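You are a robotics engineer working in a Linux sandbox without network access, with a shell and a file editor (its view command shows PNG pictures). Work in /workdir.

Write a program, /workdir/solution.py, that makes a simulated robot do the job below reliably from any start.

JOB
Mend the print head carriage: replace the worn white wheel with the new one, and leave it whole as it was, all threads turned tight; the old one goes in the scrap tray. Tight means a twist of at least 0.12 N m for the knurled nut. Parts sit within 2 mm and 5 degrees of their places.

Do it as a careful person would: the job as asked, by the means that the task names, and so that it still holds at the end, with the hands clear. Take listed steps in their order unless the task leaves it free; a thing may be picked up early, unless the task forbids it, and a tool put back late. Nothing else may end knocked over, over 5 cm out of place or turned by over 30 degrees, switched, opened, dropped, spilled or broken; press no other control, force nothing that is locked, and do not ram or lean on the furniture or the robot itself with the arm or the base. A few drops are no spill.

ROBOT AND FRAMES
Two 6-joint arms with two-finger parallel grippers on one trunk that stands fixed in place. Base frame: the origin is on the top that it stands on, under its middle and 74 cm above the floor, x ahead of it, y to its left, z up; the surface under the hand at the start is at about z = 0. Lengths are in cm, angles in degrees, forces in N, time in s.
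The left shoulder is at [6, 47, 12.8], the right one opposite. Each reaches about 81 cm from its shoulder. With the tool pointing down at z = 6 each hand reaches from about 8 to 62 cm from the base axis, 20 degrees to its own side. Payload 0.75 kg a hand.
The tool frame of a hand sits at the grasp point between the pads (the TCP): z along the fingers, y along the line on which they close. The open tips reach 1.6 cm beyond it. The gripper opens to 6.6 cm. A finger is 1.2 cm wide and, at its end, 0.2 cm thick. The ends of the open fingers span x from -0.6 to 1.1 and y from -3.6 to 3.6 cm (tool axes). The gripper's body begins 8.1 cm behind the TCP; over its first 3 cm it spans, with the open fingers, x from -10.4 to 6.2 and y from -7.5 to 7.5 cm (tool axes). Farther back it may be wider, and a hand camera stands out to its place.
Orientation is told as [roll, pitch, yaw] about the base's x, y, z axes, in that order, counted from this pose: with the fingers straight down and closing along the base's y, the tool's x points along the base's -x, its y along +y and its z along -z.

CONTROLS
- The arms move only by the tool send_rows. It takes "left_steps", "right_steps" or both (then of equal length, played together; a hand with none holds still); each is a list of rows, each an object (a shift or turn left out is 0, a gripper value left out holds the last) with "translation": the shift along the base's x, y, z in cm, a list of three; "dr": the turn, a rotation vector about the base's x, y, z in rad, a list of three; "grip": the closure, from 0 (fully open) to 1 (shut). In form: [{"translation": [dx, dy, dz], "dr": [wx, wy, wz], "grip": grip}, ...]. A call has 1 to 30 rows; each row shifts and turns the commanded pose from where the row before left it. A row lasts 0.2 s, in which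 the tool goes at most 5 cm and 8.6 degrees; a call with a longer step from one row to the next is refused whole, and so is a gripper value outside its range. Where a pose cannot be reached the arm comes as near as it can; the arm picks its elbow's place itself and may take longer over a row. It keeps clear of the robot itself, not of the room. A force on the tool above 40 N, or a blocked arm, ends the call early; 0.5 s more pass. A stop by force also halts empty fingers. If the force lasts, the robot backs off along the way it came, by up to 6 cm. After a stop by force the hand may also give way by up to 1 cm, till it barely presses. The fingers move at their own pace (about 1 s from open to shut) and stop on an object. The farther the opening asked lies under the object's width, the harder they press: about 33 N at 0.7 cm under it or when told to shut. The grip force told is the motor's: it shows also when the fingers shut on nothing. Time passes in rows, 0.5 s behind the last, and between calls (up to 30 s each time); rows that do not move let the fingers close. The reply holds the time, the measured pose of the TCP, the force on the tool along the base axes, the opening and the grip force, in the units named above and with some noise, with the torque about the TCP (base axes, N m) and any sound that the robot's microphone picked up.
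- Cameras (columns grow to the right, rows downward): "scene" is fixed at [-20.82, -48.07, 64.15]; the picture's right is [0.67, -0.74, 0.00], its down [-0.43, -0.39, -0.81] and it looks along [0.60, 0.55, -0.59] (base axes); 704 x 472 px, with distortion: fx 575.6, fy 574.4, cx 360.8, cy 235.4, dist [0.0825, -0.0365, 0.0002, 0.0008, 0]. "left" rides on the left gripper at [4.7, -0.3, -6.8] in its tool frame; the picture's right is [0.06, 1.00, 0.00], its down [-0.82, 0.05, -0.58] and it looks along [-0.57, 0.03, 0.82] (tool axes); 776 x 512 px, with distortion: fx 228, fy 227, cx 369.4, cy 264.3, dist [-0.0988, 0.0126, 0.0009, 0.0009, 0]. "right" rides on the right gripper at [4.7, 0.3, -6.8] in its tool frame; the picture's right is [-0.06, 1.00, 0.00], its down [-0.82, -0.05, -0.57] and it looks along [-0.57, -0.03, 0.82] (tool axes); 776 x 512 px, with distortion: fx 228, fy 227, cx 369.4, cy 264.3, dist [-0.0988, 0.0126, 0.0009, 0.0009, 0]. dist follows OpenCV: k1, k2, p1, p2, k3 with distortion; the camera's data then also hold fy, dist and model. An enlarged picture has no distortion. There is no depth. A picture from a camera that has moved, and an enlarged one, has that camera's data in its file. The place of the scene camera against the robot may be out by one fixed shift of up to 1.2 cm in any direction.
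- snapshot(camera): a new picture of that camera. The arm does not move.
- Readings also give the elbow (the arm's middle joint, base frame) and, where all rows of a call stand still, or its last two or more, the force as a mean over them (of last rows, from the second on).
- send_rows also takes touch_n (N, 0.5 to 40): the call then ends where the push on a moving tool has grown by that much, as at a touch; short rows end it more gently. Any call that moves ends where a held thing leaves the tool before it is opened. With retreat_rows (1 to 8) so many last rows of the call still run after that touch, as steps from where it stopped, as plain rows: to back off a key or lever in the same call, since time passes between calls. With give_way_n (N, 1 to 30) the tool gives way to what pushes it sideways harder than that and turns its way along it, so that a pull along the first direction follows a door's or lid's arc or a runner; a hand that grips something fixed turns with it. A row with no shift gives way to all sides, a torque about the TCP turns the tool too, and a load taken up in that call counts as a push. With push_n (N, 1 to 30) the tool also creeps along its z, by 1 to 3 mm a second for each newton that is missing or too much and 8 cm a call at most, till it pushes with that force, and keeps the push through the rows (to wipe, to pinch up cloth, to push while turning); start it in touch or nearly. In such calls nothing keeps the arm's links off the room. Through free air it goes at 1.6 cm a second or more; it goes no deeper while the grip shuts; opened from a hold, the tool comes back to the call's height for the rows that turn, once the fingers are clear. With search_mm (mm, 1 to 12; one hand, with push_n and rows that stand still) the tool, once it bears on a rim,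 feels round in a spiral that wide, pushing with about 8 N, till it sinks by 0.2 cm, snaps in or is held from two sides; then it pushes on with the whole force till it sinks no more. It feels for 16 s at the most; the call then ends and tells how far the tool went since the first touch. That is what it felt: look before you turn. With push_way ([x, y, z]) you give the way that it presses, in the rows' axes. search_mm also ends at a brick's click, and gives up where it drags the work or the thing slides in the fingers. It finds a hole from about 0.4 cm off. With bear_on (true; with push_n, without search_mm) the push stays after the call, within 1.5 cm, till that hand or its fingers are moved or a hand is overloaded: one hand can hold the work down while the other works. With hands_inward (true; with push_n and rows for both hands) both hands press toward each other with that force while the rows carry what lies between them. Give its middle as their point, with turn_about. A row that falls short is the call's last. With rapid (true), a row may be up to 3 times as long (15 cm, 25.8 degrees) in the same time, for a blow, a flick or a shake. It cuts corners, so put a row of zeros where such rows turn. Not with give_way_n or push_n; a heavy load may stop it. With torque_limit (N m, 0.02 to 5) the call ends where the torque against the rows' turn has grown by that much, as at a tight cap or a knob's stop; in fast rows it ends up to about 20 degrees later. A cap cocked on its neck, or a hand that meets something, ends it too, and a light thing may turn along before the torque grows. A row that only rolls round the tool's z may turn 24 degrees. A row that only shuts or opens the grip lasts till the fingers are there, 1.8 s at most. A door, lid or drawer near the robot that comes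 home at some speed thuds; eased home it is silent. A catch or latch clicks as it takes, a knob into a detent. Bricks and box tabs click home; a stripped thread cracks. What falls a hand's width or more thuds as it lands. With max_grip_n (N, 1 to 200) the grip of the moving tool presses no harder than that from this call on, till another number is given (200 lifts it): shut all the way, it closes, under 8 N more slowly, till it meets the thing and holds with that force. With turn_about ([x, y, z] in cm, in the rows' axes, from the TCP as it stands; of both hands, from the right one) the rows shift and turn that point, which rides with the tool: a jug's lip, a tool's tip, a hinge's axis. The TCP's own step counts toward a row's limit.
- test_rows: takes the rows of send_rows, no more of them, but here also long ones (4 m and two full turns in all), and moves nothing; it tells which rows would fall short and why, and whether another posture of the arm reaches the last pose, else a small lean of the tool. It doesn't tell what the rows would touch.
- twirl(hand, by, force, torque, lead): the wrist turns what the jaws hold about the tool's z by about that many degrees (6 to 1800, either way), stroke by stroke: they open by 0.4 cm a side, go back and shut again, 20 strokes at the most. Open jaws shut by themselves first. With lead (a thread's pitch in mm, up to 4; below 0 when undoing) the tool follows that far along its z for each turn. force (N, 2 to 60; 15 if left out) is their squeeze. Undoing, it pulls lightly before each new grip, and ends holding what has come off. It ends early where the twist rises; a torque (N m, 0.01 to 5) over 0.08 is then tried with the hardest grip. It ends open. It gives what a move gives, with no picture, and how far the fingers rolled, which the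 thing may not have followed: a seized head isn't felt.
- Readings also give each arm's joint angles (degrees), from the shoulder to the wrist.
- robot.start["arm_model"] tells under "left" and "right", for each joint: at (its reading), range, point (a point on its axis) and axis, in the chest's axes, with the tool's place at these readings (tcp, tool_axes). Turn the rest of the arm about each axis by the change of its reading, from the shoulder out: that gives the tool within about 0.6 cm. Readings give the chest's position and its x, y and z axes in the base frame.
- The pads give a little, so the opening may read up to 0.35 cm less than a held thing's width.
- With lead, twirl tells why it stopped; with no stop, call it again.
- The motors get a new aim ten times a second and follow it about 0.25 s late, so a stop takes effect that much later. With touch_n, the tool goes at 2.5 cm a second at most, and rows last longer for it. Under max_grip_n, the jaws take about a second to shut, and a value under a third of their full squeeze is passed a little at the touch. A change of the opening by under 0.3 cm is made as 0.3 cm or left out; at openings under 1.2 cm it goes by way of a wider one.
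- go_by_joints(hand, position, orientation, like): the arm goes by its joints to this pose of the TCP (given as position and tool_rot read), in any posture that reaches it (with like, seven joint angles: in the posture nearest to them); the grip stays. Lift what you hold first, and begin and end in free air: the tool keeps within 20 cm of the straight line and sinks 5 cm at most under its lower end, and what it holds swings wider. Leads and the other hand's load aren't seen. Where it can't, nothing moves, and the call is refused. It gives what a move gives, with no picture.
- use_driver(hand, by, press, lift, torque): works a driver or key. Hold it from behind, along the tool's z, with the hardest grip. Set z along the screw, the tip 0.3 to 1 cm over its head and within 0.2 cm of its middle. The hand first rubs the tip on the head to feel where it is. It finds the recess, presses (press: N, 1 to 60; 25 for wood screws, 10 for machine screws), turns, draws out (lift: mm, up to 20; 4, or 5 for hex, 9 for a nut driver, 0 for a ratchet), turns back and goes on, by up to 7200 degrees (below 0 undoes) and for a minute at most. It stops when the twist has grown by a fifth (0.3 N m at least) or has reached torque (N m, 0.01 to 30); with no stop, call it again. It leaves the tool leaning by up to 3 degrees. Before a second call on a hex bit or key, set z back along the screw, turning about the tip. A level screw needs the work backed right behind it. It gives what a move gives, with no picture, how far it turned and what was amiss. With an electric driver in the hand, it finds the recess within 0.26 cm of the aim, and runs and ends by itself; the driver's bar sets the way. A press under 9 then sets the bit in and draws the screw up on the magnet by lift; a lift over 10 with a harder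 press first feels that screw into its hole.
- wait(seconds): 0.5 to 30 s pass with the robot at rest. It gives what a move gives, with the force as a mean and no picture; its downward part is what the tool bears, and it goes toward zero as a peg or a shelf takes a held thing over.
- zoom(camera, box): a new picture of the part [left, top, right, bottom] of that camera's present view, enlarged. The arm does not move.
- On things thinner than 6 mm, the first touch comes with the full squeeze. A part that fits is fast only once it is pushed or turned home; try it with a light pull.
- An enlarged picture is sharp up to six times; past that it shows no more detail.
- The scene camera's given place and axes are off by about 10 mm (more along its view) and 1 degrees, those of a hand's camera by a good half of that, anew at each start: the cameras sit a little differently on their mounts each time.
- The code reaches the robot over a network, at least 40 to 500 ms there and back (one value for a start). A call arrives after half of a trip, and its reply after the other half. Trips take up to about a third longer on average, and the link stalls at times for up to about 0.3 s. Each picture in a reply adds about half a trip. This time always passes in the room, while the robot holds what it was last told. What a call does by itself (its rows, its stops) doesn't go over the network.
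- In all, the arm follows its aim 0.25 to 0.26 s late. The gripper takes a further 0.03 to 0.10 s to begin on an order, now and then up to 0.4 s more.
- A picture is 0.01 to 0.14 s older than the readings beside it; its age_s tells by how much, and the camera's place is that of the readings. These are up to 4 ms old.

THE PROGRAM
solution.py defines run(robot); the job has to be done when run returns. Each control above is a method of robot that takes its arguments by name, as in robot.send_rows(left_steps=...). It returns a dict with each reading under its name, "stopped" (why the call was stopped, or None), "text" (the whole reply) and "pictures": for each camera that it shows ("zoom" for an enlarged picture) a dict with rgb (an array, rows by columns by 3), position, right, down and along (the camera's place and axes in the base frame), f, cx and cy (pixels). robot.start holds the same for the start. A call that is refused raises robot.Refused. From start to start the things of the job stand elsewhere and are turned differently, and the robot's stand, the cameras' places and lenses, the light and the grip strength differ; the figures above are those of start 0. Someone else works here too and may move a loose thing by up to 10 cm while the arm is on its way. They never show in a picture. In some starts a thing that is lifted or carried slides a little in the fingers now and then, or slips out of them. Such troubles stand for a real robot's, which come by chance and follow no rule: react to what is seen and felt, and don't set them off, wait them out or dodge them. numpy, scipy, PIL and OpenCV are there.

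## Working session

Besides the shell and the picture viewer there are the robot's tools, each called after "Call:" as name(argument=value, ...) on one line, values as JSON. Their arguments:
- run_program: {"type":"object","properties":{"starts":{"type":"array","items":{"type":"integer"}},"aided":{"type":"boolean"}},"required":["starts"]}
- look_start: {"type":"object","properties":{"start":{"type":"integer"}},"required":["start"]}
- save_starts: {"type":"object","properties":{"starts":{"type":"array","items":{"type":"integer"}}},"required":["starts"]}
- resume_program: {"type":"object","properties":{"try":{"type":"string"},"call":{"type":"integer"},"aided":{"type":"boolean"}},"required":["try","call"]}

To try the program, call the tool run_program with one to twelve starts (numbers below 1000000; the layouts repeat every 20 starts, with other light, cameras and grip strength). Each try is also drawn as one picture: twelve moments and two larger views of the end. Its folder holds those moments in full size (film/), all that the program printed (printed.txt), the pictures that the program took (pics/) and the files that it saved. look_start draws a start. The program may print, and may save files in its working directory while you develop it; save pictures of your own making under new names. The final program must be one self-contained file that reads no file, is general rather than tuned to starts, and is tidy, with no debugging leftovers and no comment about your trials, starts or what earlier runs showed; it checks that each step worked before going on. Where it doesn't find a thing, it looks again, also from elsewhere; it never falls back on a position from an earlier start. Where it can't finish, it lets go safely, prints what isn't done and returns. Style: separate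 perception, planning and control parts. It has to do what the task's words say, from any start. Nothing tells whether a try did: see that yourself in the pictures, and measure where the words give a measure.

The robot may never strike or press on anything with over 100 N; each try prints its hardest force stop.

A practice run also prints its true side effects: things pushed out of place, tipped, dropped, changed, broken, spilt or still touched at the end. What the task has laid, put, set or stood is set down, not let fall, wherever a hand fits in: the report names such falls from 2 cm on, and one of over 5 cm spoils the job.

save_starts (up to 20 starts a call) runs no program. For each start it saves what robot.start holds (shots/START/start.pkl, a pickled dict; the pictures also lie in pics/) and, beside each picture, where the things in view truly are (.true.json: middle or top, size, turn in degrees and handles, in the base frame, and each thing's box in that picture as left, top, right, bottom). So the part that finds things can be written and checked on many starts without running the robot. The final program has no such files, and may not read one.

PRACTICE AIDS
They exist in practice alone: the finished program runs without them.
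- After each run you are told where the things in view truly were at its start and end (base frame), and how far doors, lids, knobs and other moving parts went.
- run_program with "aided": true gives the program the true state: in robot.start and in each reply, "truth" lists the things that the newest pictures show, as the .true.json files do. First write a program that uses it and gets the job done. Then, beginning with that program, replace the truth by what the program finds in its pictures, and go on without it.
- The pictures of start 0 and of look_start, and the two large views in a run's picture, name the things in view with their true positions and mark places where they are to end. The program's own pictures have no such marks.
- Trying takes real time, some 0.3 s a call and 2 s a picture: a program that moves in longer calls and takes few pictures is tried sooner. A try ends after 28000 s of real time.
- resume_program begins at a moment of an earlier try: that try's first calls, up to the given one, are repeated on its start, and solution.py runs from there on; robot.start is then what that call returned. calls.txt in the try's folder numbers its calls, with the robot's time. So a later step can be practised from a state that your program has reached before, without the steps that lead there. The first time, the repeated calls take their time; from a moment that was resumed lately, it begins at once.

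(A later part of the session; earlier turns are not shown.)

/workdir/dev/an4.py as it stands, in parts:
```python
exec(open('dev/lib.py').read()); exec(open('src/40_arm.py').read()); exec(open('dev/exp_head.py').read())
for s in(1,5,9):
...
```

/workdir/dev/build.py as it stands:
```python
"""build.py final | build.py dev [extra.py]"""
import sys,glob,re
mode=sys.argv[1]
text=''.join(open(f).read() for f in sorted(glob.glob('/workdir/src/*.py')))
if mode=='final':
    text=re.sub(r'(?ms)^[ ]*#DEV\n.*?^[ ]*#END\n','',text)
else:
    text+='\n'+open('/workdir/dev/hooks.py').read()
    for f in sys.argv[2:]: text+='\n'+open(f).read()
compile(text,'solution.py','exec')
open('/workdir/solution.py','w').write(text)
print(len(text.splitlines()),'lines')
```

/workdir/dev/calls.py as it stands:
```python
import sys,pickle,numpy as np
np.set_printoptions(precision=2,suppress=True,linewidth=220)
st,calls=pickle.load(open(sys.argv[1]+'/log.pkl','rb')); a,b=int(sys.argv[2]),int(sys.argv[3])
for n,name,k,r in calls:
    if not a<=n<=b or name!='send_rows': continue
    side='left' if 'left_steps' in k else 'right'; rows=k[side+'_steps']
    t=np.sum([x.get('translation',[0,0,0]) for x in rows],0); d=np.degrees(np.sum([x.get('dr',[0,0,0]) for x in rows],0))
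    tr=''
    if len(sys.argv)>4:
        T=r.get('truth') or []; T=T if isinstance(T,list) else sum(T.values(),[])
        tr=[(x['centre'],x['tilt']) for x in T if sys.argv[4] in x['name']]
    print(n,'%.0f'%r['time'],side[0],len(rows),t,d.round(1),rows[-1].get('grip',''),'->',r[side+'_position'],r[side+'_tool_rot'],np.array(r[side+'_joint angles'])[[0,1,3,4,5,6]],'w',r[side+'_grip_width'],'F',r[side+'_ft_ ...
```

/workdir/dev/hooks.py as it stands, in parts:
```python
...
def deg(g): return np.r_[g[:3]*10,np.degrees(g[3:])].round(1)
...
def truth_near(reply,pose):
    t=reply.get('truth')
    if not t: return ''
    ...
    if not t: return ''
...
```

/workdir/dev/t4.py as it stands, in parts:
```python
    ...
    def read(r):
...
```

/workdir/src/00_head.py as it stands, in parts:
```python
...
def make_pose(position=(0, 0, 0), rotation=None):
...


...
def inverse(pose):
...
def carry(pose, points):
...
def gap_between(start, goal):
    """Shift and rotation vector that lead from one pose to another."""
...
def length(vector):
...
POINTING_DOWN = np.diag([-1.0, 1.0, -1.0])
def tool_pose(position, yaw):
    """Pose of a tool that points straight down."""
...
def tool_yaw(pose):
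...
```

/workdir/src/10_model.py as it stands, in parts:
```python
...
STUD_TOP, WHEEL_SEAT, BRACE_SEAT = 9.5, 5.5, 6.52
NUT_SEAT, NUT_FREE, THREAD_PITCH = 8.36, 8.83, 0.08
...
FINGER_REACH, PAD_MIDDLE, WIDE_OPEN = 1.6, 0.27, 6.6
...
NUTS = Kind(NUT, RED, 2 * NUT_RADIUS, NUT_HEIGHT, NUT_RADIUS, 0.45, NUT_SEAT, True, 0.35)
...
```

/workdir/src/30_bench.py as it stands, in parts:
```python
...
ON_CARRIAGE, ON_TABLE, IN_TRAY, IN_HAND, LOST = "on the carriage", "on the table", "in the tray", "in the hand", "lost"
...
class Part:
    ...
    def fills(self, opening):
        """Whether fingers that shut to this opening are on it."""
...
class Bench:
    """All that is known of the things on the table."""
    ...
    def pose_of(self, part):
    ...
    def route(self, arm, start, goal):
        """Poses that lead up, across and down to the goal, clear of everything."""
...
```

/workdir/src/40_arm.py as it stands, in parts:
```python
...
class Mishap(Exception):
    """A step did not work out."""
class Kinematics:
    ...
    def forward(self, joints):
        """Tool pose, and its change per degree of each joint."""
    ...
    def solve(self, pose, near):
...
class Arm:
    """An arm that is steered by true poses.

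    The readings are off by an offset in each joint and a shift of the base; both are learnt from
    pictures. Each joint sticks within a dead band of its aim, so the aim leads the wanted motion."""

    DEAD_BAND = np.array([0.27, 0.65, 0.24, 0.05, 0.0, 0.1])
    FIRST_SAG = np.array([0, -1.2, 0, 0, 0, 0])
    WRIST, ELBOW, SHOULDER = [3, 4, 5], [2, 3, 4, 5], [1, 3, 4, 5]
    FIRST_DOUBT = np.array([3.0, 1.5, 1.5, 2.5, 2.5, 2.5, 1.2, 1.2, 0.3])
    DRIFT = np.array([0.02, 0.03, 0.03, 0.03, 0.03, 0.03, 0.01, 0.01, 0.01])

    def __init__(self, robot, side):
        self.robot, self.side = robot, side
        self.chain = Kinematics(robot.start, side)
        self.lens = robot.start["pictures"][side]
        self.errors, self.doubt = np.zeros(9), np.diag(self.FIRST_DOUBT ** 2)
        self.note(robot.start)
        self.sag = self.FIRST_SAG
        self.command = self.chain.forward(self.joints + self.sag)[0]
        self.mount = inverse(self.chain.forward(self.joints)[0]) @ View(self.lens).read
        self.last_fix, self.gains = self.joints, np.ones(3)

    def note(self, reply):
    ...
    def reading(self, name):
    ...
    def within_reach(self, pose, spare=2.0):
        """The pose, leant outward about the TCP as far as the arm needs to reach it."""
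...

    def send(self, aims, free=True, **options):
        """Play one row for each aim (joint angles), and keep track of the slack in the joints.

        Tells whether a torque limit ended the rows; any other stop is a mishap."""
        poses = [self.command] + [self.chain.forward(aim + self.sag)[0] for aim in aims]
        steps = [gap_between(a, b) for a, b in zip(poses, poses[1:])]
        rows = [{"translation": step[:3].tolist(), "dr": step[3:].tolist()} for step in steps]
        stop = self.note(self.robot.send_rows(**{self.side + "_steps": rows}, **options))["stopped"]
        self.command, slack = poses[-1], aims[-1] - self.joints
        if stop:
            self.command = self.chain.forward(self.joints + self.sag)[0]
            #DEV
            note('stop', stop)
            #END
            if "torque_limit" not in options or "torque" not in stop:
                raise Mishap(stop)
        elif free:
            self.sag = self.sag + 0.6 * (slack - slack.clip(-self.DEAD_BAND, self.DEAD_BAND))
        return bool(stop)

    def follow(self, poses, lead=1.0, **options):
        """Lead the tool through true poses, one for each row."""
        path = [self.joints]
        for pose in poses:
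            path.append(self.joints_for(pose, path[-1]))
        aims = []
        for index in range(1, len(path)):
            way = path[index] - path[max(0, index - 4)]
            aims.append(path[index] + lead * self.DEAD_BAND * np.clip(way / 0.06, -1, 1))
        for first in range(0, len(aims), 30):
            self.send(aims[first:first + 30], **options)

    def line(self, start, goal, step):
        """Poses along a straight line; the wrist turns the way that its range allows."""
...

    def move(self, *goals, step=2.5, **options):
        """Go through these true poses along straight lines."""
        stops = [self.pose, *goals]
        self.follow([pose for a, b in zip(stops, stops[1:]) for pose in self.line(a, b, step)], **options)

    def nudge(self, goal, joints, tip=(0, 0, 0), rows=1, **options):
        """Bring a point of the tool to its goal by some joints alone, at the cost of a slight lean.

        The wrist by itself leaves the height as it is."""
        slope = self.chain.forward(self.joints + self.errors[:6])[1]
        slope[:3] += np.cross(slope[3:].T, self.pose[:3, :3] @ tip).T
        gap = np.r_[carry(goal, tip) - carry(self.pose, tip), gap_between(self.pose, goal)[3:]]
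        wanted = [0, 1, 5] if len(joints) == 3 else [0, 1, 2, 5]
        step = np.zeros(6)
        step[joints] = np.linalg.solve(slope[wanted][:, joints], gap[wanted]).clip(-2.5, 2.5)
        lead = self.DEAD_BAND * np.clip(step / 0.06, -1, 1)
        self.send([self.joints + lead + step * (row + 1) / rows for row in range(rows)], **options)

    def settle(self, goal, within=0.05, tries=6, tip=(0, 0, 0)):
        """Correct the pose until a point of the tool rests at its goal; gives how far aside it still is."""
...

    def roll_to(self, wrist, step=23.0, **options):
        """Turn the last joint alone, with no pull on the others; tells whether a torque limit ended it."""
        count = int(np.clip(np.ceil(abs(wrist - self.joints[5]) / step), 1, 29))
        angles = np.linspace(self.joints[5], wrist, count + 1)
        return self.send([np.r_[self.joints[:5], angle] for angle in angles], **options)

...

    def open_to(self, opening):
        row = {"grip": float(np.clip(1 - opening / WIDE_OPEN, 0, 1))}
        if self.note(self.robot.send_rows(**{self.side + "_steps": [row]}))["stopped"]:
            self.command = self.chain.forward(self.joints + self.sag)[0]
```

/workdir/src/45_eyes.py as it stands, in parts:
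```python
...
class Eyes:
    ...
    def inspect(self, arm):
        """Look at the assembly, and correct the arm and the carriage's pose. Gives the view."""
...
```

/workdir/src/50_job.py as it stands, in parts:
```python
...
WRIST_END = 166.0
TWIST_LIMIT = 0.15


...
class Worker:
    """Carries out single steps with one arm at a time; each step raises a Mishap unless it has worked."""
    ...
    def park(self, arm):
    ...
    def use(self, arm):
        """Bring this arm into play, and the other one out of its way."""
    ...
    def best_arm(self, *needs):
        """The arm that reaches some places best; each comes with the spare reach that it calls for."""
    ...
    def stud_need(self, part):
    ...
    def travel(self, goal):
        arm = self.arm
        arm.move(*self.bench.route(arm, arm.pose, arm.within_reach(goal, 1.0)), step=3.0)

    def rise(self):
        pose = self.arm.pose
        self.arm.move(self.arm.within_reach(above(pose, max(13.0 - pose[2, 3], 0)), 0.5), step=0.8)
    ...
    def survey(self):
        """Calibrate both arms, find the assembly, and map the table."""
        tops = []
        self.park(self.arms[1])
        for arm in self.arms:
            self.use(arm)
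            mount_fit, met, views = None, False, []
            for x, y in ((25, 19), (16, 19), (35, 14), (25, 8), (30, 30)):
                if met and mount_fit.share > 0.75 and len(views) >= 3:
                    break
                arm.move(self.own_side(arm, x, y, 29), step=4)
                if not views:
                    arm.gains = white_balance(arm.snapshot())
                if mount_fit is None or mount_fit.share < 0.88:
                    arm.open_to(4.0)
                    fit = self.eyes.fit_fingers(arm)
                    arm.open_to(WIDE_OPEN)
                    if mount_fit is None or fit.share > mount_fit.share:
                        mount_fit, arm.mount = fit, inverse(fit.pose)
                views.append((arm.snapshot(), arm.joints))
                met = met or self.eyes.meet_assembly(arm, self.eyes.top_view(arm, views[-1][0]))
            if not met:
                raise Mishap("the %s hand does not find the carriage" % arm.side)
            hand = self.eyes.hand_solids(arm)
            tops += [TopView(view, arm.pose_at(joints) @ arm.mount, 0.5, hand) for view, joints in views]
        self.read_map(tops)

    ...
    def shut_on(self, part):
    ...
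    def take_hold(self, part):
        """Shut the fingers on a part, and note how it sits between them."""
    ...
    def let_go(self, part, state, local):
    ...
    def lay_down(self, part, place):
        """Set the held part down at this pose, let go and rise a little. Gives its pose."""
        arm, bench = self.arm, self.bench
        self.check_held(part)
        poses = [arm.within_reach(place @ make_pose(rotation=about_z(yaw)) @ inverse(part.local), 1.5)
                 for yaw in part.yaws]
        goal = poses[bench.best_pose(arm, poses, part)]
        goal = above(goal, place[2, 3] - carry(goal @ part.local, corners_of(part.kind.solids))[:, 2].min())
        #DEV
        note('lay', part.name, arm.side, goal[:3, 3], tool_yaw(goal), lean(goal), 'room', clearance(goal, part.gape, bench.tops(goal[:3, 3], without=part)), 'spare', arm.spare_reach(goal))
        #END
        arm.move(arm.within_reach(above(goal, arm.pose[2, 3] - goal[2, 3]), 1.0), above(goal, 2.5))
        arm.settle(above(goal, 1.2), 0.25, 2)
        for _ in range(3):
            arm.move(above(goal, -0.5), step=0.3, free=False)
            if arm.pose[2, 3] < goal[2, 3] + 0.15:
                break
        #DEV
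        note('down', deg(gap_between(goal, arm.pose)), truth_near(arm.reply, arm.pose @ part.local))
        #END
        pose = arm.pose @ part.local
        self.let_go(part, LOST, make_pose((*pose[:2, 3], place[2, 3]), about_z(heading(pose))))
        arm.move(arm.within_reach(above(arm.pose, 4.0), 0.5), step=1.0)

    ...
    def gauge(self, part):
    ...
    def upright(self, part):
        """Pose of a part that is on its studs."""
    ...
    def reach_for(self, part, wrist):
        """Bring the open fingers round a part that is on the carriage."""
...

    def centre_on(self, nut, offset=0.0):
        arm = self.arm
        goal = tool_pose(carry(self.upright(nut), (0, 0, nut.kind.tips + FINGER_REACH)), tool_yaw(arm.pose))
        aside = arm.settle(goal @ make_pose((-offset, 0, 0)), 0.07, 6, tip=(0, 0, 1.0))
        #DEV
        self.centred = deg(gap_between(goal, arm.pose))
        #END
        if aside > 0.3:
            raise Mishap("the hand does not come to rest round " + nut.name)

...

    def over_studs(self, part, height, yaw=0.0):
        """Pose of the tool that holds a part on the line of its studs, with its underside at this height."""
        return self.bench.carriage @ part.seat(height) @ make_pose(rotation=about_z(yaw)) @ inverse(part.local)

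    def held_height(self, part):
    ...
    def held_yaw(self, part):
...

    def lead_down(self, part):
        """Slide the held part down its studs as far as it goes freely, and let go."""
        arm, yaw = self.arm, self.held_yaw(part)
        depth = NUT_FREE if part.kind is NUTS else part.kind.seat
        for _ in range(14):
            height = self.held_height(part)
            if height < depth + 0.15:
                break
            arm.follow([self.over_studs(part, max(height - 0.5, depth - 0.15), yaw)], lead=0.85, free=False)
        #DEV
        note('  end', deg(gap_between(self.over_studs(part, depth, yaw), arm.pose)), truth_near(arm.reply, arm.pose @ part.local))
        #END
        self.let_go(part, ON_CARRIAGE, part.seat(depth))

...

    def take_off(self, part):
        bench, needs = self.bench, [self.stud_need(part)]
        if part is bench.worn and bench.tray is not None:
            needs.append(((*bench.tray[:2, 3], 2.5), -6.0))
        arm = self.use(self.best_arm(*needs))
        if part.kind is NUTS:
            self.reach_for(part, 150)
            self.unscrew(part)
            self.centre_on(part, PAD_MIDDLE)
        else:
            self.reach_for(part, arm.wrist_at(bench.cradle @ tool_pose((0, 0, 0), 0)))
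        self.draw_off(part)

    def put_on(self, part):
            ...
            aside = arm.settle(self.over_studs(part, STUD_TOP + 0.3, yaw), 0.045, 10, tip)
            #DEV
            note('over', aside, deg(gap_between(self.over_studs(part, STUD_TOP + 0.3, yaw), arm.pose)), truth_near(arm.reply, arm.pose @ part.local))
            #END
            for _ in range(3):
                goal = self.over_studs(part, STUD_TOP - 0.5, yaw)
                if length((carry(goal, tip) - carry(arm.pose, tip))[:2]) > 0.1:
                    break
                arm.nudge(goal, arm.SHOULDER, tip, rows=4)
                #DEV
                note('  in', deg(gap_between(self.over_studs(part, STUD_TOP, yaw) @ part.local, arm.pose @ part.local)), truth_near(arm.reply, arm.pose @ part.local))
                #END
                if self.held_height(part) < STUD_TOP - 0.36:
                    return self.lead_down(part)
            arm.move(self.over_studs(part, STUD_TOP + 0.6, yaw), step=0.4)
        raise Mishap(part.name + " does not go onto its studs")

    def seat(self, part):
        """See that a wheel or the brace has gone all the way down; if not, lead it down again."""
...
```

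```bash
cd /workdir && cut -c1-260 runs/015_start5/notes.txt; python3 dev/calls.py runs/015_start5 52 62
```

```text
1 1s goto [27.  8. 22.] [ 0.  0. 20.] time: 1.2
left_position: [27.09, 8.04, 21.6]
left_tool_rot: [0.8, 0.1, 19.6]
left_ft_force: [0.2, 0.5, 2.7]
left_moment: [0.05, -0.03, -0.07]
left_grip_width: 6.61
left_grasp_force: 0.1
left_joint angles: [61.6, 17.4, 0.0, 68.9, 0.0, 94.5, 81.1]
left_elbow: [13.0, 34.1, 39.6]
right_position: [31.27, -16.21, 23.5]
right_tool_rot: [-0.9, 0.9, 0.4]
right_ft_force: [-1.9, -2.2, -1.9]
right_moment: [0.12, -0.05, 0.0]
right_grip_width: 6.61
right_grasp_force: 0.2
right_joint angles: [50.6, 8.6, 0.0, 77.8, 0.1, 94.9, 50.2]
right_elbow: [12.6, -39.02, 41.6]
chest position: [-0.0, 0.01, 12.79]
chest axes: [[1.0, 0.0, 0.0], [0.0, 1.0, 0.0], [0.0, 0.0, 1.0]] [ 0.12 -0.58  0.09  0.02 -0.32 -0.52]
1 1s probe after goto
2 3s   roll -150 [  61.61   17.48   69.14    0.06   94.35 -149.67] [-0.02 -1.27 -0.24 -0.05  0.18 -0.33]
3 4s   roll -60 [ 61.6   17.35  69.33  -0.03  94.68 -60.74] [ 0.01 -1.07 -0.2   0.09 -0.22  0.6 ]
4 6s   roll 30 [61.58 17.37 69.77  0.   94.35 29.65] [ 0.01 -1.23 -0.44 -0.01  0.24  0.59]
5 8s   roll 120 [ 61.62  17.42  69.88  -0.06  94.5  119.75] [-0.03 -1.25 -0.23  0.09 -0.05  0.65]
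6 9s   roll 30 [61.56 17.35 70.3  -0.01 94.56 31.37] [ 0.05 -1.13 -0.55 -0.02 -0.04 -0.88]
7 11s   roll -60 [ 61.63  17.35  70.53  -0.03  94.42 -59.56] [-0.06 -1.2  -0.46  0.05  0.12 -0.72]
8 13s   roll -150 [  61.61   17.38   70.55    0.1    94.56 -149.79] [ 0.02 -1.23 -0.25 -0.1  -0.08 -0.69]
9 14s   roll -81.14 [ 61.59  17.37  70.61   0.17  94.78 -82.35] [ 0.01 -1.19 -0.3  -0.09 -0.24  0.66]
10 15s goto [26.75  8.59 21.81] [ 1.    0.2  20.12] time: 14.9
left_position: [26.8, 8.49, 20.76]
left_tool_rot: [2.4, 0.4, 20.4]
left_ft_force: [4.0, -6.4, 3.0]
left_moment: [0.09, 0.1, 0.07]
left_grip_width: 6.61
left_grasp_force: 0.1
left_joint angles: [61.6, 17.3, 0.0, 70.7, 0.1, 94.4, 82.0]
left_elbow: [13.02, 34.12, 39.69]
right_position: [31.28, -16.19, 23.53]
right_tool_rot: [-0.9, 0.8, 0.4]
right_ft_force: [-1.7, -1.7, -0.9]
right_moment: [0.08, -0.02, -0.01]
right_grip_width: 6.61
right_grasp_force: 0.1
right_joint angles: [50.6, 8.6, 0.0, 77.7, 0.1, 95.0, 50.2]
right_elbow: [12.6, -39.02, 41.6]
chest position: [-0.0, 0.01, 12.79]
chest axes: [[1.0, 0.0, 0.0], [0.0, 1.0, 0.0], [0.0, 0.0, 1.0]] [ 0.   -1.2  -0.25 -0.01  0.03  0.27]
11 16s goto [26.75  8.59 22.81] [ 1.    0.2  20.12] time: 15.8
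left_position: [26.7, 8.65, 21.54]
left_tool_rot: [2.7, 0.5, 20.4]
left_ft_force: [-3.0, 4.3, -3.5]
left_moment: [-0.13, -0.02, 0.08]
left_grip_width: 6.61
left_grasp_force: 0.0
left_joint angles: [61.6, 17.3, 0.0, 69.2, 0.1, 96.2, 82.0]
left_elbow: [12.89, 34.21, 39.7]
right_position: [31.28, -16.19, 23.53]
right_tool_rot: [-0.9, 0.8, 0.4]
right_ft_force: [-1.8, -1.7, -1.4]
right_moment: [0.03, -0.06, 0.01]
right_grip_width: 6.61
right_grasp_force: 0.0
right_joint angles: [50.6, 8.6, 0.0, 77.7, 0.1, 95.0, 50.2]
right_elbow: [12.6, -39.02, 41.6]
chest position: [-0.0, 0.01, 12.79]
chest axes: [[1.0, 0.0, 0.0], [0.0, 1.0, 0.0], [0.0, 0.0, 1.0]] [ 0.01 -0.93 -1.08 -0.07  0.28  0.26]
11 16s probe after goto 2
12 17s   roll -150 [  61.59   17.3    69.34    0.33   96.   -149.1 ] [ 0.   -1.2  -0.36 -0.21  0.1  -0.78]
13 19s   roll -60 [ 61.57  17.35  69.47   0.35  96.12 -60.82] [ 0.02 -1.25 -0.36 -0.13 -0.13  0.46]
14 20s   roll 30 [61.59 17.29 69.78  0.17 95.78 29.31] [-0.02 -1.15 -0.54  0.08  0.27  0.76]
15 22s   roll 120 [ 61.61  17.31  69.79   0.13  95.96 119.87] [-0.01 -1.22 -0.29  0.01 -0.06  0.56]
16 24s   roll 30 [61.62 17.17 69.98  0.09 96.05 31.18] [-0.01 -1.06 -0.47  0.01 -0.07 -0.74]
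17 26s   roll -60 [ 61.6   17.24  70.09   0.04  96.05 -59.61] [ 0.02 -1.26 -0.38  0.03 -0.04 -0.6 ]
18 27s   roll -150 [  61.6    17.2    70.22    0.09   95.87 -149.7 ] [ 0.   -1.16 -0.41 -0.08  0.14 -0.68]
19 29s   roll -81.95 [ 61.6   17.28  70.15   0.11  96.22 -83.15] [-0.01 -1.28 -0.2  -0.04 -0.27  0.7 ]
24 33s fingers left 0.99
27 35s assembly left 0.86 492 [22.72 -1.11  0.59] 0.06 2.86
36 45s fingers right 0.91
39 47s assembly right 0.92 450 [22.86  0.2   0.33] -1.68 3.55
43 51s map [23.97  0.18  0.  ] 0.06 tray [25.49 12.27] wheel [32.2  -8.79] [[32.5, -8.8], [32.3, -8.8], [32.4, -9.0], [32.7, -9.1], [32.2, -8.8], [37.8, -46.0]]
44 52s goto [ 35.27 -15.16  29.49] [ 2.15  2.62 -1.58] time: 52.2
left_position: [16.39, 34.89, 27.43]
left_tool_rot: [-3.4, 1.0, 0.1]
left_ft_force: [0.1, -3.4, 2.6]
left_moment: [-0.07, -0.02, 0.1]
left_grip_width: 6.61
left_grasp_force: 0.0
left_joint angles: [45.6, -38.0, 0.0, 114.0, 3.2, 102.3, 46.4]
left_elbow: [-3.6, 56.8, 40.1]
right_position: [35.4, -15.0, 28.55]
right_tool_rot: [1.0, 3.7, -1.7]
right_ft_force: [0.2, 1.0, 0.1]
right_moment: [-0.06, 0.06, -0.04]
right_grip_width: 6.61
right_grasp_force: 0.1
right_joint angles: [45.9, 19.3, 0.0, 52.6, 3.6, 109.8, 48.8]
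right_elbow: [16.8, -35.81, 39.1]
chest position: [-0.0, 0.01, 12.79]
chest axes: [[1.0, 0.0, 0.0], [0.0, 1.0, 0.0], [0.0, 0.0, 1.0]] [-0.01 -1.14 -0.16 -0.03 -0.26 -0.09]
48 62s inspect 0.99 0.90 inn [ 3.3 -1.1 -3.6  0.3  0.5 -0.1] car [-0.2 -0.   0.1 -0.1 -0.1 -0. ] up 0.05
48 62s seated nut 1 0.82 42 [0.   0.   0.02] 0.04
60 73s before [  70.91   28.59   72.5     2.61   79.61 -151.59] [ 0.08 -0.91 -0.38 -0.05 -0.09  0.05] [0.08, -0.04, 0.03]
61 76s stop stopped in row 8 (right hand): the held thing left the tool; the commanded pose is now the measured one
61 76s Traceback (most recent call last):
  File "solution.py", line 1806, in run
    try: _run(robot); note('=== end')
         ~~~~^^^^^^^
  File "solution.py", line 1834, in _run
    st=arm.roll_to(b+70,step=step,torque_limit=0.15)
  File "solution.py", line 997, in roll_to
    return self.send([np.r_[self.joints[:5], angle] for angle in angles], **options)
           ~~~~~~~~~^^^^^^^^^^^^^^^^^^^^^^^^^^^^^^^^^^^^^^^^^^^^^^^^^^^^^^^^^^^^^^^^
  File "solution.py", line 937, in send
    raise Mishap(stop)
<run_path>.Mishap: stopped in row 8 (right hand): the held thing left the tool; the commanded pose is now the measured one

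52 66 r 4 [-0.21 -0.06 -2.88] [-0.8 -0.1 -0.1]  -> [20.99, -0.59, 10.79] [-2.5, -2.3, -137.7] [  70.7   28.5   72.2    3.3   80.1 -152.2] w 3.19 F [0.7, 1.3, 3.4]   
53 67 r 1 [ 0.24 -0.08  0.47] [ 0.  -0.1 -0.3]  -> [20.86, -0.79, 10.63] [-2.1, -2.7, -137.8] [  70.9   28.6   72.5    3.1   80.3 -151.9] w 3.19 F [-1.7, -4.8, -0.6]   
54 68 r 1 [-0.01 -0.04 -0.13] [-0.1 -0.3 -0. ]  -> [20.96, -0.67, 10.62] [-2.1, -2.3, -138.0] [  70.9   28.6   72.5    3.    79.9 -151.6] w 3.19 F [1.7, 2.8, 0.9]   
55 69 r 1 [ 0.01 -0.06 -0.01] [-0.2 -0.   0.2]  -> [21.06, -0.77, 10.61] [-1.7, -2.3, -138.0] [  70.9   28.5   72.5    2.7   80.1 -151.6] w 3.19 F [0.4, 0.8, 0.7]   
56 70 r 1 [-0.06 -0.01 -0.  ] [-0.   0.2  0.1]  -> [20.97, -0.89, 10.61] [-1.6, -2.7, -138.0] [  70.9   28.6   72.5    2.7   80.5 -151.6] w 3.19 F [-0.7, -0.5, 0.3]   
57 71 r 1 [-0.    0.05 -0.  ] [ 0.2 -0.   0.1]  -> [20.95, -0.91, 10.61] [-1.6, -2.8, -138.0] [  70.9   28.6   72.5    2.8   80.5 -151.6] w 3.19 F [-0.2, -3.2, 0.7]   
58 72 r 1 [ 0.03  0.07 -0.  ] [ 0.2 -0.1  0.1]  -> [21.02, -0.84, 10.57] [-1.6, -2.5, -138.0] [  70.9   28.6   72.5    2.6   80.2 -151.6] w 3.19 F [1.5, 0.9, 0.1]   
59 72 r 1 [ 0.18  0.19 -0.04] [ 0.5 -0.5 -0.2]  -> [21.13, -0.57, 10.57] [-1.9, -1.7, -138.0] [  70.9   28.6   72.5    2.5   79.5 -151.6] w 3.19 F [0.3, 0.6, 0.8]   
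60 73 r 1 [0 0 0] [0. 0. 0.] 1.0 -> [21.12, -0.59, 10.57] [-1.9, -1.8, -138.0] [  70.9   28.6   72.5    2.5   79.5 -151.6] w 1.94 F [-1.8, -4.1, 0.5]   
61 76 r 8 [-0.05  0.01  0.01] [ -2.7   1.9 -69.8]  -> [22.69, -1.14, 10.53] [0.8, -1.3, 151.3] [ 69.4  28.6  72.5   1.4  79.5 -82.2] w 0.0 F [0.5, 0.2, 0.2] stopped in row 8 (right hand): the held thing left the tool; the commanded pose is now the measured one  
```

```bash
cd /workdir && python3 - <<'E'
p='src/40_arm.py'; s=open(p).read()
old=s[s.index("    def send("):s.index("    def follow(")]
new='''    def anchor(self):
        """In free air, make sure of the commanded pose: the rows only ever change it."""
        angles = Rotation.from_matrix(self.command[:3, :3] @ POINTING_DOWN).as_euler("xyz", degrees=True)
        self.note(self.robot.go_by_joints(hand=self.side, position=self.command[:3, 3].tolist(),
                                          orientation=angles.tolist(), like=list(self.reading("joint angles"))))
        self.anchored = True

    def play(self, rows, **options):
        """Send rows; tells why they were stopped, which sets the commanded pose to the measured one."""
        stop = self.note(self.robot.send_rows(**{self.side + "_steps": rows}, **options))["stopped"]
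        if stop:
            self.command, self.anchored = self.chain.forward(self.joints)[0], False
            #DEV
            note('stop', stop)
            #END
        return stop

    def send(self, aims, free=True, **options):
        """Play one row for each aim (joint angles); a free arm shows by how much its joints sag.

        Tells whether a torque limit ended the rows; any other stop is a mishap."""
        poses = [self.command] + [self.chain.forward(aim + self.sag)[0] for aim in aims]
        steps = [gap_between(a, b) for a, b in zip(poses, poses[1:])]
        before, self.command = self.joints, poses[-1]
        stop = self.play([{"translation": step[:3].tolist(), "dr": step[3:].tolist()} for step in steps], **options)
        if stop and not ("torque_limit" in options and "torque" in stop):
            raise Mishap(stop)
        if free and not stop:
            slack, moved = aims[-1] - self.joints, self.joints - before
            one_way = (np.abs(moved) > 0.08) & np.all(np.diff(aims, axis=0) * np.sign(moved) > -0.02, axis=0)
            friction = np.where(one_way, np.sign(moved) * self.DEAD_BAND, slack.clip(-self.DEAD_BAND, self.DEAD_BAND))
            self.sag = self.sag + self.SAG_GAIN * (slack - friction)
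        return bool(stop)

'''
s=s.replace(old,new)
old=s[s.index("    def open_to("):]
s=s.replace(old,'''    def open_to(self, opening):
        self.play([{"grip": float(np.clip(1 - opening / WIDE_OPEN, 0, 1))}])
''')
s=s.replace("    WRIST, ELBOW, SHOULDER =","    SAG_GAIN = np.array([0.5, 0.5, 0.5, 0.35, 0.35, 0.2])\n    WRIST, ELBOW, SHOULDER =")
s=s.replace("        self.command = self.chain.forward(self.joints + self.sag)[0]\n        self.mount","        self.command, self.anchored = self.chain.forward(self.joints + self.sag)[0], False\n        self.mount")
s=s.replace("DEAD_BAND = np.array([0.27, 0.65, 0.24, 0.05, 0.0, 0.1])","DEAD_BAND = np.array([0.27, 0.65, 0.24, 0.05, 0.0, 0.5])")
open(p,'w').write(s)
E
cat > dev/x1.py <<'E'
def probe(arm,tag):
    note('probe',tag)
    w=arm.joints[5]; D=[]
    for a in (-150,-60,30,120,w):
        arm.roll_to(a); D.append(arm.chain.solve(arm.command,arm.joints)-arm.joints); note('  roll',a,arm.joints,D[-1])
def _run(robot):
    bench=Bench(); w=Worker(robot,bench); JOB[0]=w
    for a in w.arms: a.anchor()
    w.survey()
    nut=bench.nuts[0]; arm=w.use(w.best_arm(w.stud_need(nut)))
    w.reach_for(nut,-100)
    for k,e in enumerate((0.27,0.27,0.27,0.5,0.1,0.0,-0.1,-0.2)):
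        w.gauge(nut)
        goal = tool_pose(carry(w.upright(nut), (0, 0, nut.kind.tips + FINGER_REACH)), tool_yaw(arm.pose))
        n=robot.n; aside=arm.settle(goal @ make_pose((-e, 0, 0)), 0.05, 14, tip=(0, 0, 1.0)); n=robot.n-n
        w.shut_on(nut); b=arm.joints[5]
        at=lambda:carry(inverse(arm.pose),carry(w.upright(nut),(0,0,1.0)))
        note('before',e,'tries',n,aside,at(),arm.joints,arm.chain.solve(arm.command,arm.joints)-arm.joints,arm.reading('moment'))
        try: st=arm.roll_to(b+45,step=3.0,torque_limit=0.15 if k<2 else 0.5,free=False)
        except Mishap as m: st=m
        note('after',st,at(),arm.joints,arm.opening,arm.reading('moment'),arm.reply['text'].split('\n')[:2],truth_near(arm.reply,bench.pose_of(nut)),arm.reply.get('sound'))
        arm.open_to(nut.gape); note('opened',arm.joints)
        if k<2:
            w.rise(); probe(arm,'after torque stop'); arm.anchor(); probe(arm,'after goto')
        else: w.rise(); arm.anchor()
        w.reach_for(nut,-100)
    w.rise()
E
python3 dev/build.py dev dev/x1.py
```

```text
1850 lines
```

Call:
run_program(starts=[5], aided=true)

```text
start 5: the program ran to its end; ended at 248 s after 192 calls; force stops 0; side effects: none; picture: runs/016_start5/film.png
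truly, at the start (base frame, cm): wheel middle [32.5, -9.0, 0.5], turned -155.0 degrees; wheel middle [27.0, 2.6, 6.0], turned -90.0 degrees; wheel middle [27.0, -2.6, 6.0], turned -90.0 degrees; wheel brace middle [24.0, 0.0, 7.4], turned -90.0 degrees; knurled nut middle [21.0, 0.0, 9.1], turned -90.0 degrees; knurled nut middle [27.0, 2.6, 9.1], turned -90.0 degrees; knurled nut middle [27.0, -2.6, 9.1], turned -90.0 degrees; worn white wheel middle [21.0, 0.0, 6.0], turned -90.0 degrees; scrap top [25.4, 12.3, 0.4], turned 172.0 degrees; scrap tray middle [25.4, 12.3, 1.1], turned 172.0 degrees; carriage leaflet middle [52.0, 4.7, 13.3], turned -81.0 degrees; spare print head middle [24.0, 0.0, 5.3], turned -90.0 degrees; motor pinion middle [29.0, -37.0, 0.7], turned -90.0 degrees; belt pulley middle [36.5, -37.5, 0.7], turned -90.0 degrees; double gear middle [21.0, -36.0, 1.2], turned -90.0 degrees; output gear middle [30.0, -45.0, 2.0], turned -90.0 degrees
truly, at the end (base frame, cm): wheel middle [32.5, -9.0, 0.5], turned -155.0 degrees; wheel middle [27.0, 2.6, 6.0], turned -91.0 degrees; wheel middle [27.0, -2.6, 6.0], turned -91.0 degrees; wheel brace middle [24.0, 0.1, 7.4], turned -90.0 degrees; knurled nut middle [21.0, 0.0, 9.1], turned -90.0 degrees; knurled nut middle [27.0, 2.6, 9.1], turned -90.0 degrees; knurled nut middle [27.0, -2.6, 9.1], turned -90.0 degrees; worn white wheel middle [21.0, 0.1, 6.0], turned -91.0 degrees; scrap top [25.4, 12.3, 0.4], turned 172.0 degrees; spare print head middle [24.0, 0.0, 5.3], turned -90.0 degrees; scrap tray middle [25.4, 12.3, 1.1], turned 172.0 degrees; carriage leaflet middle [52.0, 4.7, 13.3], turned -81.0 degrees; double gear middle [21.0, -36.0, 1.2], turned -90.0 degrees; motor pinion middle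 [29.0, -37.0, 0.7], turned -90.0 degrees; belt pulley middle [36.5, -37.5, 0.7], turned -90.0 degrees
truly, parts that move: motor shaft turns from 0 (shut) to 360 (open) degrees: -0 at the start, -0 to -0 on the way, -0 at the end
```

```bash
cd /workdir && grep -v "inspect\|seated" runs/016_start5/notes.txt | cut -c1-330
```

```text
7 6s fingers left 0.99
10 8s assembly left 0.86 488 [22.74 -1.11  0.55] 0.10 2.83
19 18s fingers right 0.91
22 20s assembly right 0.93 463 [22.9   0.17  0.33] -1.74 3.58
26 24s map [23.97  0.17  0.  ] 0.10 tray [25.51 12.25] wheel [32.13 -8.82] [[32.5, -8.9], [32.3, -8.7], [32.4, -9.0], [32.5, -9.1], [32.1, -8.8], [37.7, -46.0]]
38 41s before 0.27 tries 2 0.03 [ 0.22 -0.    0.97] [  70.92   28.76   72.24    3.2    80.17 -106.91] [ 0.13 -0.99 -0.51  0.15  0.01  0.14] [-0.01, 0.09, 0.09]
39 45s after False [ 0.42 -0.05  0.98] [ 71.08  28.76  72.21   3.33  79.63 -62.72] 1.94 [0.07, -0.06, 0.34] ['time: 45.1', 'left_position: [16.81, 34.69, 27.48]'] <d nut [21.0, -0.1, 9.1] y-90.0 t0> None
40 46s opened [ 71.08  28.76  72.21   3.29  79.73 -62.12]
41 48s probe after torque stop
42 49s   roll -150 [  71.09   28.08   69.08    3.46   83.87 -149.2 ] [ 0.11 -1.13 -0.66  0.02 -0.02 -0.85]
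43 51s   roll -60 [ 71.12  28.08  69.19   3.46  83.48 -60.7 ] [ 0.09 -1.16 -0.71  0.03  0.44  0.59]
44 52s   roll 30 [71.16 28.09 69.21  3.27 83.34 29.26] [ 0.07 -1.17 -0.79  0.22  0.33  0.67]
45 54s   roll 120 [ 71.16  28.11  69.13   3.33  83.69 119.37] [ 0.12 -1.18 -0.7   0.05 -0.11  0.61]
46 57s   roll -62.03 [ 71.1   28.05  69.14   3.44  83.37 -61.21] [ 0.18 -1.1  -0.78 -0.    0.43 -0.81]
47 58s probe after goto
48 59s   roll -150 [  71.13   28.04   69.12    3.34   83.47 -149.17] [ 0.11 -1.18 -0.71  0.06  0.18 -0.89]
49 61s   roll -60 [ 71.1   28.    69.13   3.38  83.91 -60.89] [ 0.15 -1.12 -0.78  0.01 -0.22  0.77]
50 62s   roll 30 [71.1  27.98 69.12  3.33 83.84 29.32] [ 0.11 -1.14 -0.77  0.1   0.13  0.63]
51 64s   roll 120 [ 71.14  27.97  69.08   3.33  83.88 119.36] [ 0.08 -1.15 -0.73  0.05  0.04  0.63]
52 66s   roll -61.48 [ 71.17  27.99  68.99   3.29  84.1  -60.7 ] [ 0.09 -1.18 -0.67  0.09 -0.15 -0.76]
60 76s before 0.27 tries 0 0.00 [0.27 0.   1.13] [  71.06   28.38   72.57    2.97   79.92 -106.33] [ 0.09 -1.08 -0.1   0.09 -0.08  0.15] [-0.11, 0.02, -0.01]
61 80s after False [ 0.61 -0.08  1.19] [ 71.39  28.36  72.46   3.09  79.29 -61.87] 1.94 [-0.02, -0.12, 0.35] ['time: 79.8', 'left_position: [16.8, 34.71, 27.49]'] <d nut [21.0, -0.1, 9.1] y-90.0 t1> None
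62 81s opened [ 71.36  28.39  72.4    3.26  80.01 -61.42]
63 82s probe after torque stop
64 84s   roll -150 [  71.39   28.     68.82    3.16   84.51 -149.35] [ 0.06 -1.34 -0.24  0.2  -0.14 -0.77]
65 86s   roll -60 [ 71.37  27.93  68.93   3.17  84.4  -60.67] [ 0.11 -1.28 -0.41  0.15 -0.07  0.52]
66 87s   roll 30 [71.37 27.93 68.91  3.34 84.33 29.12] [ 0.08 -1.35 -0.45 -0.01 -0.08  0.77]
67 89s   roll 120 [ 71.41  27.9   69.22   3.42  83.77 119.21] [ 0.06 -1.32 -0.78 -0.    0.43  0.75]
68 91s   roll -61.19 [ 71.4   27.85  69.3    3.41  83.52 -60.71] [ 0.1  -1.3  -0.83  0.04  0.33 -0.46]
69 92s probe after goto
70 94s   roll -150 [  71.38   27.88   69.14    3.47   83.66 -149.32] [ 0.12 -1.41 -0.73 -0.03  0.04 -0.65]
71 96s   roll -60 [ 71.39  27.89  68.88   3.4   83.66 -60.6 ] [ 0.08 -1.36 -0.45  0.11  0.12  0.58]
72 97s   roll 30 [71.41 27.84 68.9   3.31 83.99 28.94] [ 0.07 -1.3  -0.47  0.12 -0.21  1.07]
73 99s   roll 120 [ 71.41  27.86  68.85   3.32  84.   119.35] [ 0.08 -1.37 -0.4   0.08 -0.    0.77]
74 101s   roll -60.70 [ 71.37  27.8   68.97   3.51  84.04 -60.22] [ 0.13 -1.28 -0.57 -0.11 -0.04 -0.33]
86 114s before 0.27 tries 3 0.03 [0.26 0.04 1.03] [  71.06   28.45   72.62    2.99   79.72 -106.94] [ 0.04 -1.09 -0.5  -0.01 -0.03 -0.14] [-0.2, -0.02, -0.07]
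87 120s after False [0.49 0.01 1.12] [ 71.29  28.43  72.47   2.96  79.2  -62.45] 1.94 [-0.08, 0.08, 0.29] ['time: 119.7', 'left_position: [16.8, 34.71, 27.5]'] <d nut [21.0, -0.1, 9.1] y-91.0 t1> None
88 121s opened [ 71.28  28.43  72.49   2.87  79.42 -61.83]
105 138s before 0.50 tries 8 0.02 [0.54 0.01 1.01] [  71.11   28.43   72.65    3.65   80.01 -107.  ] [-0.   -1.24 -0.46 -0.08  0.04 -0.4 ] [-0.04, -0.07, -0.09]
106 144s after False [ 1.2  -0.21  1.31] [ 71.72  28.42  72.07   3.99  79.43 -62.81] 1.71 [0.39, -0.04, 0.18] ['time: 144.1', 'left_position: [16.8, 34.72, 27.5]'] <d nut [21.0, -0.4, 9.3] y-90.0 t4> None
107 145s opened [ 71.29  28.14  72.43   3.69  79.8  -62.27]
121 160s before 0.10 tries 3 0.03 [0.04 0.01 0.93] [  70.5    27.94   72.83    3.09   80.04 -106.6 ] [ 0.03 -1.46 -0.44  0.15  0.09 -0.51] [-0.11, 0.05, -0.12]
122 165s after False [ 0.3 -0.   1. ] [ 70.77  27.86  72.82   3.09  79.69 -62.67] 1.98 [0.4, -0.1, 0.27] ['time: 165.0', 'left_position: [16.8, 34.72, 27.5]'] <d nut [21.0, -0.2, 9.4] y-91.0 t4> None
123 166s opened [ 70.75  27.86  72.82   2.92  79.98 -61.96]
142 185s before 0.00 tries 6 0.01 [ 0.03 -0.09  1.18] [  70.59   27.78   72.8     3.07   80.31 -106.3 ] [-0.04 -1.28 -0.68  0.2  -0.02 -0.28] [0.12, -0.06, 0.02]
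143 190s after False [0.19 0.05 1.37] [ 70.79  27.78  72.42   3.    80.18 -62.02] 1.94 [0.12, 0.01, 0.33] ['time: 189.8', 'left_position: [16.8, 34.72, 27.5]'] <d nut [21.1, -0.3, 9.5] y-90.0 t4> None
144 191s opened [ 70.73  27.79  72.42   3.33  80.32 -61.63]
160 208s before -0.10 tries 5 0.04 [-0.19  0.02  1.36] [  70.89   28.86   71.27    2.19   80.84 -106.73] [-0.1  -0.89 -0.4   0.12 -0.14  0.24] [0.05, 0.04, 0.1]
161 212s after False [-0.83  0.12  1.4 ] [ 70.31  28.87  71.14   1.85  81.89 -62.14] 1.56 [0.06, 0.08, 0.26] ['time: 211.9', 'left_position: [16.8, 34.72, 27.5]'] <d nut [21.0, 0.2, 9.2] y-90.0 t2> None
162 213s opened [ 70.5   28.89  71.01   2.12  81.18 -61.72]
180 231s before -0.20 tries 8 0.04 [-0.26 -0.    1.11] [  70.57   29.23   71.19    2.84   80.85 -106.77] [-0.03 -1.05 -0.57  0.13 -0.26  0.08] [-0.03, 0.17, -0.07]
181 235s after False [-0.84  0.14  1.23] [ 70.1   28.97  71.39   2.39  81.51 -62.46] 1.60 [-0.06, 0.04, 0.31] ['time: 235.1', 'left_position: [16.8, 34.72, 27.5]'] <d nut [21.0, 0.2, 9.2] y-90.0 t2> None
182 236s opened [ 70.23  28.93  71.45   2.83  80.33 -61.85]
192 248s === end
```

```bash
cd /workdir && python3 - <<'E'
p='src/40_arm.py'; s=open(p).read()
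old=s[s.index("    def play("):s.index("    def follow(")]
new='''    def play(self, rows):
        """Send rows; tells why they were stopped, which sets the commanded pose to the measured one."""
        stop = self.note(self.robot.send_rows(**{self.side + "_steps": rows}))["stopped"]
        if stop:
            self.command, self.anchored = self.chain.forward(self.joints)[0], False
            #DEV
            note('stop', stop)
            #END
        return stop

    def send(self, aims, free=ALL):
        """Play one row for each aim (joint angles). The joints that are free to follow show how much they sag."""
        poses = [self.command] + [self.chain.forward(aim + self.sag)[0] for aim in aims]
        steps = [gap_between(a, b) for a, b in zip(poses, poses[1:])]
        before = self.joints
        rows = [{"translation": step[:3].tolist(), "dr": step[3:].tolist()} for step in steps]
        stop = self.play(rows)
        if stop:
            raise Mishap(stop)
        self.command, slack, moved = poses[-1], aims[-1] - self.joints, self.joints - before
        one_way = (np.abs(moved) > 0.08) & np.all(np.diff(aims, axis=0) * np.sign(moved) > -0.02, axis=0)
        friction = np.where(one_way, np.sign(moved) * self.DEAD_BAND, slack.clip(-self.DEAD_BAND, self.DEAD_BAND))
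        self.sag = self.sag + np.isin(range(6), free) * self.SAG_GAIN * (slack - friction)

'''
s=s.replace(old,new)
s=s.replace("    WRIST, ELBOW, SHOULDER = [3, 4, 5], [2, 3, 4, 5], [1, 3, 4, 5]\n","    ALL, UPPER_ARM = [0, 1, 2, 3, 4, 5], [1, 2]\n    WRIST, ELBOW, SHOULDER = [3, 4, 5], [2, 3, 4, 5], [1, 3, 4, 5]\n")
s=s.replace("def follow(self, poses, lead=1.0, **options):","def follow(self, poses, lead=1.0, free=ALL):").replace("self.send(aims[first:first + 30], **options)","self.send(aims[first:first + 30], free)")
s=s.replace("def move(self, *goals, step=2.5, **options):","def move(self, *goals, step=2.5, free=ALL):").replace("self.line(a, b, step)], **options)","self.line(a, b, step)], free=free)")
s=s.replace("def nudge(self, goal, joints, tip=(0, 0, 0), rows=1, **options):","def nudge(self, goal, joints, tip=(0, 0, 0), rows=1, free=ALL):").replace("for row in range(rows)], **options)","for row in range(rows)], free)")
old=s[s.index("    def roll_to("):s.index("    def open_to(")]
new='''    def roll_to(self, wrist, step=23.0, gripping=False):
        """Turn the last joint alone; a hand that grips bears down lightly meanwhile. Gives the twist (N m)."""
        count = int(np.clip(np.ceil(abs(wrist - self.joints[5]) / step), 1, 28))
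        press = np.array([0, self.DEAD_BAND[1] + 0.2, 0, 0, 0, 0]) * gripping
        aims = [np.r_[self.joints[:5], angle] for angle in np.linspace(self.joints[5], wrist, count + 1)]
        self.send([aim + press for aim in aims] + aims[-1:] * gripping, [] if gripping else self.ALL)
        return -float(np.dot(self.reading("moment"), self.chain.forward(self.joints)[0][:3, 2]))

    def rest(self):
        """Hold still, with no pull on any joint."""
        self.send([self.joints], [])

'''
s=s.replace(old,new)
open(p,'w').write(s)

p='src/50_job.py'; s=open(p).read()
s=s.replace("TWIST_LIMIT = 0.15\n","TWIST_RISE = 0.12\nOFF_AXIS = 0.14\n")
s=s.replace('''        arm = self.arm
        arm.move(*self.bench.route(arm, arm.pose, arm.within_reach(goal, 1.0)), step=3.0)
''','''        arm = self.arm
        arm.move(*self.bench.route(arm, arm.pose, arm.within_reach(goal, 1.0)), step=3.0)
        if not arm.anchored:
            arm.anchor()
''')
s=s.replace('''        tops = []
        self.park(self.arms[1])
''','''        tops = []
        for arm in self.arms:
            arm.anchor()
        self.park(self.arms[1])
''')
s=s.replace("step=0.3, free=False)","step=0.3, free=[])").replace("lead=0.85, free=False)","lead=0.85, free=[])")
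old=s[s.index("    def centre_on("):s.index("    def over_studs(")]
new='''    def centre_on(self, nut, offset):
        """Bring the open fingers to rest round a nut, with its axis this far along the pads."""
        arm = self.arm
        goal = tool_pose(carry(self.upright(nut), (0, 0, nut.kind.tips + FINGER_REACH)), tool_yaw(arm.pose))
        if arm.settle(goal @ make_pose((-offset, 0, 0)), 0.08, 12, tip=(0, 0, 1.0)) > 0.25:
            raise Mishap("the hand does not come to rest round " + nut.name)

    def pad_offset(self, nut):
        """Where along the pads a nut on its stud lies."""
        return carry(inverse(self.arm.pose) @ self.upright(nut), (0, 0, 1.0))[0]

    def grip_nut(self, nut, angle):
        """Grip a nut near the wrist's axis, with room in the wrist to turn it by this angle."""
        arm = self.arm
        if abs(arm.joints[5] + angle) > WRIST_END + 4:
            arm.roll_to(-np.sign(angle) * WRIST_END)
        for _ in range(4):
            #DEV
            n0 = ROBOT[0].n
            #END
            self.centre_on(nut, OFF_AXIS)
            self.shut_on(nut)
            #DEV
            self.centred = (ROBOT[0].n - n0 - 1, carry(inverse(arm.pose) @ self.upright(nut), (0, 0, 1.0)))
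            #END
            if abs(self.pad_offset(nut) - OFF_AXIS - 0.03) < 0.17:
                return
            arm.open_to(nut.gape)
        raise Mishap("the fingers do not get a good hold of " + nut.name)

    def turn_nut(self, nut, angle, step=23.0):
        """Turn the gripped nut by about this angle. Gives the twist that the wrist reads."""
        arm, begin = self.arm, self.arm.joints[5]
        twist = arm.roll_to(np.clip(begin + angle, -WRIST_END, WRIST_END), step, gripping=True)
        sunk = (arm.joints[5] - begin) / 360 * THREAD_PITCH
        nut.local = nut.seat(np.clip(nut.local[2, 3] - sunk, NUT_SEAT, NUT_FREE))
        #DEV
        note('turn', round(arm.joints[5] - begin), 'twist', twist, arm.opening, self.centred, carry(inverse(arm.pose) @ self.upright(nut), (0, 0, 1.0)), truth_near(arm.reply, self.bench.pose_of(nut)), arm.reply.get('sound', ''))
        #END
        if not nut.fills(arm.opening):
            raise Mishap("the fingers slid off " + nut.name)
        return twist

    def stroke(self, nut, angle):
        """Grip a nut, turn it and let go. Gives the twist."""
        self.grip_nut(nut, angle)
        twist = self.turn_nut(nut, angle)
        self.arm.open_to(nut.gape + 0.8)
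        return twist

    def thread_left(self, nut):
        """The angle by which a nut is short of its seat, as its height shows."""
        return (nut.local[2, 3] - NUT_SEAT) / THREAD_PITCH * 360

    def unscrew(self, nut):
        """Turn a nut until it has run off its thread."""
        if self.thread_left(nut) < 300:
            self.grip_nut(nut, -100)
            self.turn_nut(nut, -45, step=8.0)
            self.arm.open_to(nut.gape + 0.8)
        for _ in range(5):
            needed = int(np.ceil(((NUT_FREE - nut.local[2, 3]) / THREAD_PITCH * 360 + 80) / (2 * WRIST_END)))
            for _ in range(np.clip(needed, 1, 4)):
                self.stroke(nut, -2 * WRIST_END)
            self.gauge(nut)
            if needed <= 4 and nut.local[2, 3] > NUT_FREE - 0.06:
                return
        raise Mishap(nut.name + " does not come loose")

    def tighten(self, nut):
        """Run a nut down, the last turn in short steps, until the twist stays well above that of free running."""
        arm = self.use(self.best_arm(self.stud_need(nut)))
        if length((inverse(arm.pose) @ self.upright(nut))[:3, 3] - [0, 0, nut.kind.tips + FINGER_REACH]) > 1.0:
            self.reach_for(nut, -150)
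        arm.open_to(nut.gape + 0.8)
        for _ in range(14):
            self.gauge(nut)
            if self.thread_left(nut) > 400:
                arm.idle_twists.append(self.stroke(nut, min(self.thread_left(nut) - 280, 2 * WRIST_END)))
            elif self.draw_tight(nut):
                self.gauge(nut)
                if self.thread_left(nut) < 400:
                    nut.home = True
                    return self.rise()
        raise Mishap(nut.name + " does not get tight")

    def draw_tight(self, nut):
        """One stroke in short steps; tells whether three steps in a row met the twist of a tight nut."""
        arm, firm = self.arm, 0
        self.grip_nut(nut, 300)
        while firm < 3 and arm.joints[5] < WRIST_END - 10 and abs(self.pad_offset(nut) - PAD_MIDDLE) < 0.4:
            twist = self.turn_nut(nut, 7 if firm else 18, step=9.0)
            firm = firm + 1 if twist > np.median(arm.idle_twists) + TWIST_RISE else 0
        arm.rest()
        arm.open_to(nut.gape + 0.8)
        return firm == 3

'''
s=s.replace(old,new)
old=s[s.index("    def lead_down("):s.index("    def take_off(")]
new='''    def lead_down(self, part, depth=None):
        """Slide the held part down its studs as far as it goes freely, and let go."""
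        arm, yaw = self.arm, self.held_yaw(part)
        depth = depth or (NUT_FREE if part.kind is NUTS else part.kind.seat)
        aim = self.held_height(part)
        for _ in range(16):
            height = self.held_height(part)
            if height < depth + 0.15:
                break
            aim = max(min(max(height - 0.5, depth - 0.15), aim - 0.15), height - 1.0)
            arm.follow([self.over_studs(part, aim, yaw)], lead=0.85, free=[])
            #DEV
            note('  down', self.held_height(part), aim, deg(gap_between(self.over_studs(part, self.held_height(part), yaw), arm.pose)))
            #END
        #DEV
        note('  end', deg(gap_between(self.over_studs(part, depth, yaw), arm.pose)), truth_near(arm.reply, arm.pose @ part.local))
        #END
        self.let_go(part, ON_CARRIAGE, part.seat(depth))

    def draw_off(self, part):
        """Draw a part up off its studs; it is put back if the carriage comes along."""
        arm, bench = self.arm, self.bench
        self.take_hold(part)
        carriage, start, yaw = bench.carriage, self.held_height(part), self.held_yaw(part)
        for _ in range(30):
            height = self.held_height(part)
            if height > STUD_TOP + 0.4:
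                return
            step = 0.25 if height < start + 0.35 else 0.45
            arm.follow([self.over_studs(part, height + step, yaw)], free=arm.UPPER_ARM)
            self.eyes.inspect(arm)
            bench.carriage = carriage
            #DEV
            note('  up', self.held_height(part), deg(gap_between(self.over_studs(part, self.held_height(part), yaw), arm.pose)))
            #END
            if self.eyes.raised > 0.28:
                break
        #DEV
        note('caught', self.eyes.raised, truth_near(arm.reply, arm.pose @ part.local))
        #END
        self.lead_down(part, start)
        raise Mishap(part.name + " does not come off its studs")

'''
s=s.replace(old,new)
s=s.replace("arm.nudge(goal, arm.SHOULDER, tip, rows=4)","arm.nudge(goal, arm.SHOULDER, tip, rows=4, free=[])")
open(p,'w').write(s)
p='src/40_arm.py'; s=open(p).read()
s=s.replace("        self.last_fix, self.gains = self.joints, np.ones(3)\n","        self.last_fix, self.gains, self.idle_twists = self.joints, np.ones(3), []\n")
open(p,'w').write(s)
E
grep -n "Refused" src/*.py; python3 dev/build.py dev
```

```text
src/60_run.py:15:    except (Mishap, robot.Refused, np.linalg.LinAlgError) as trouble:
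1868 lines
```

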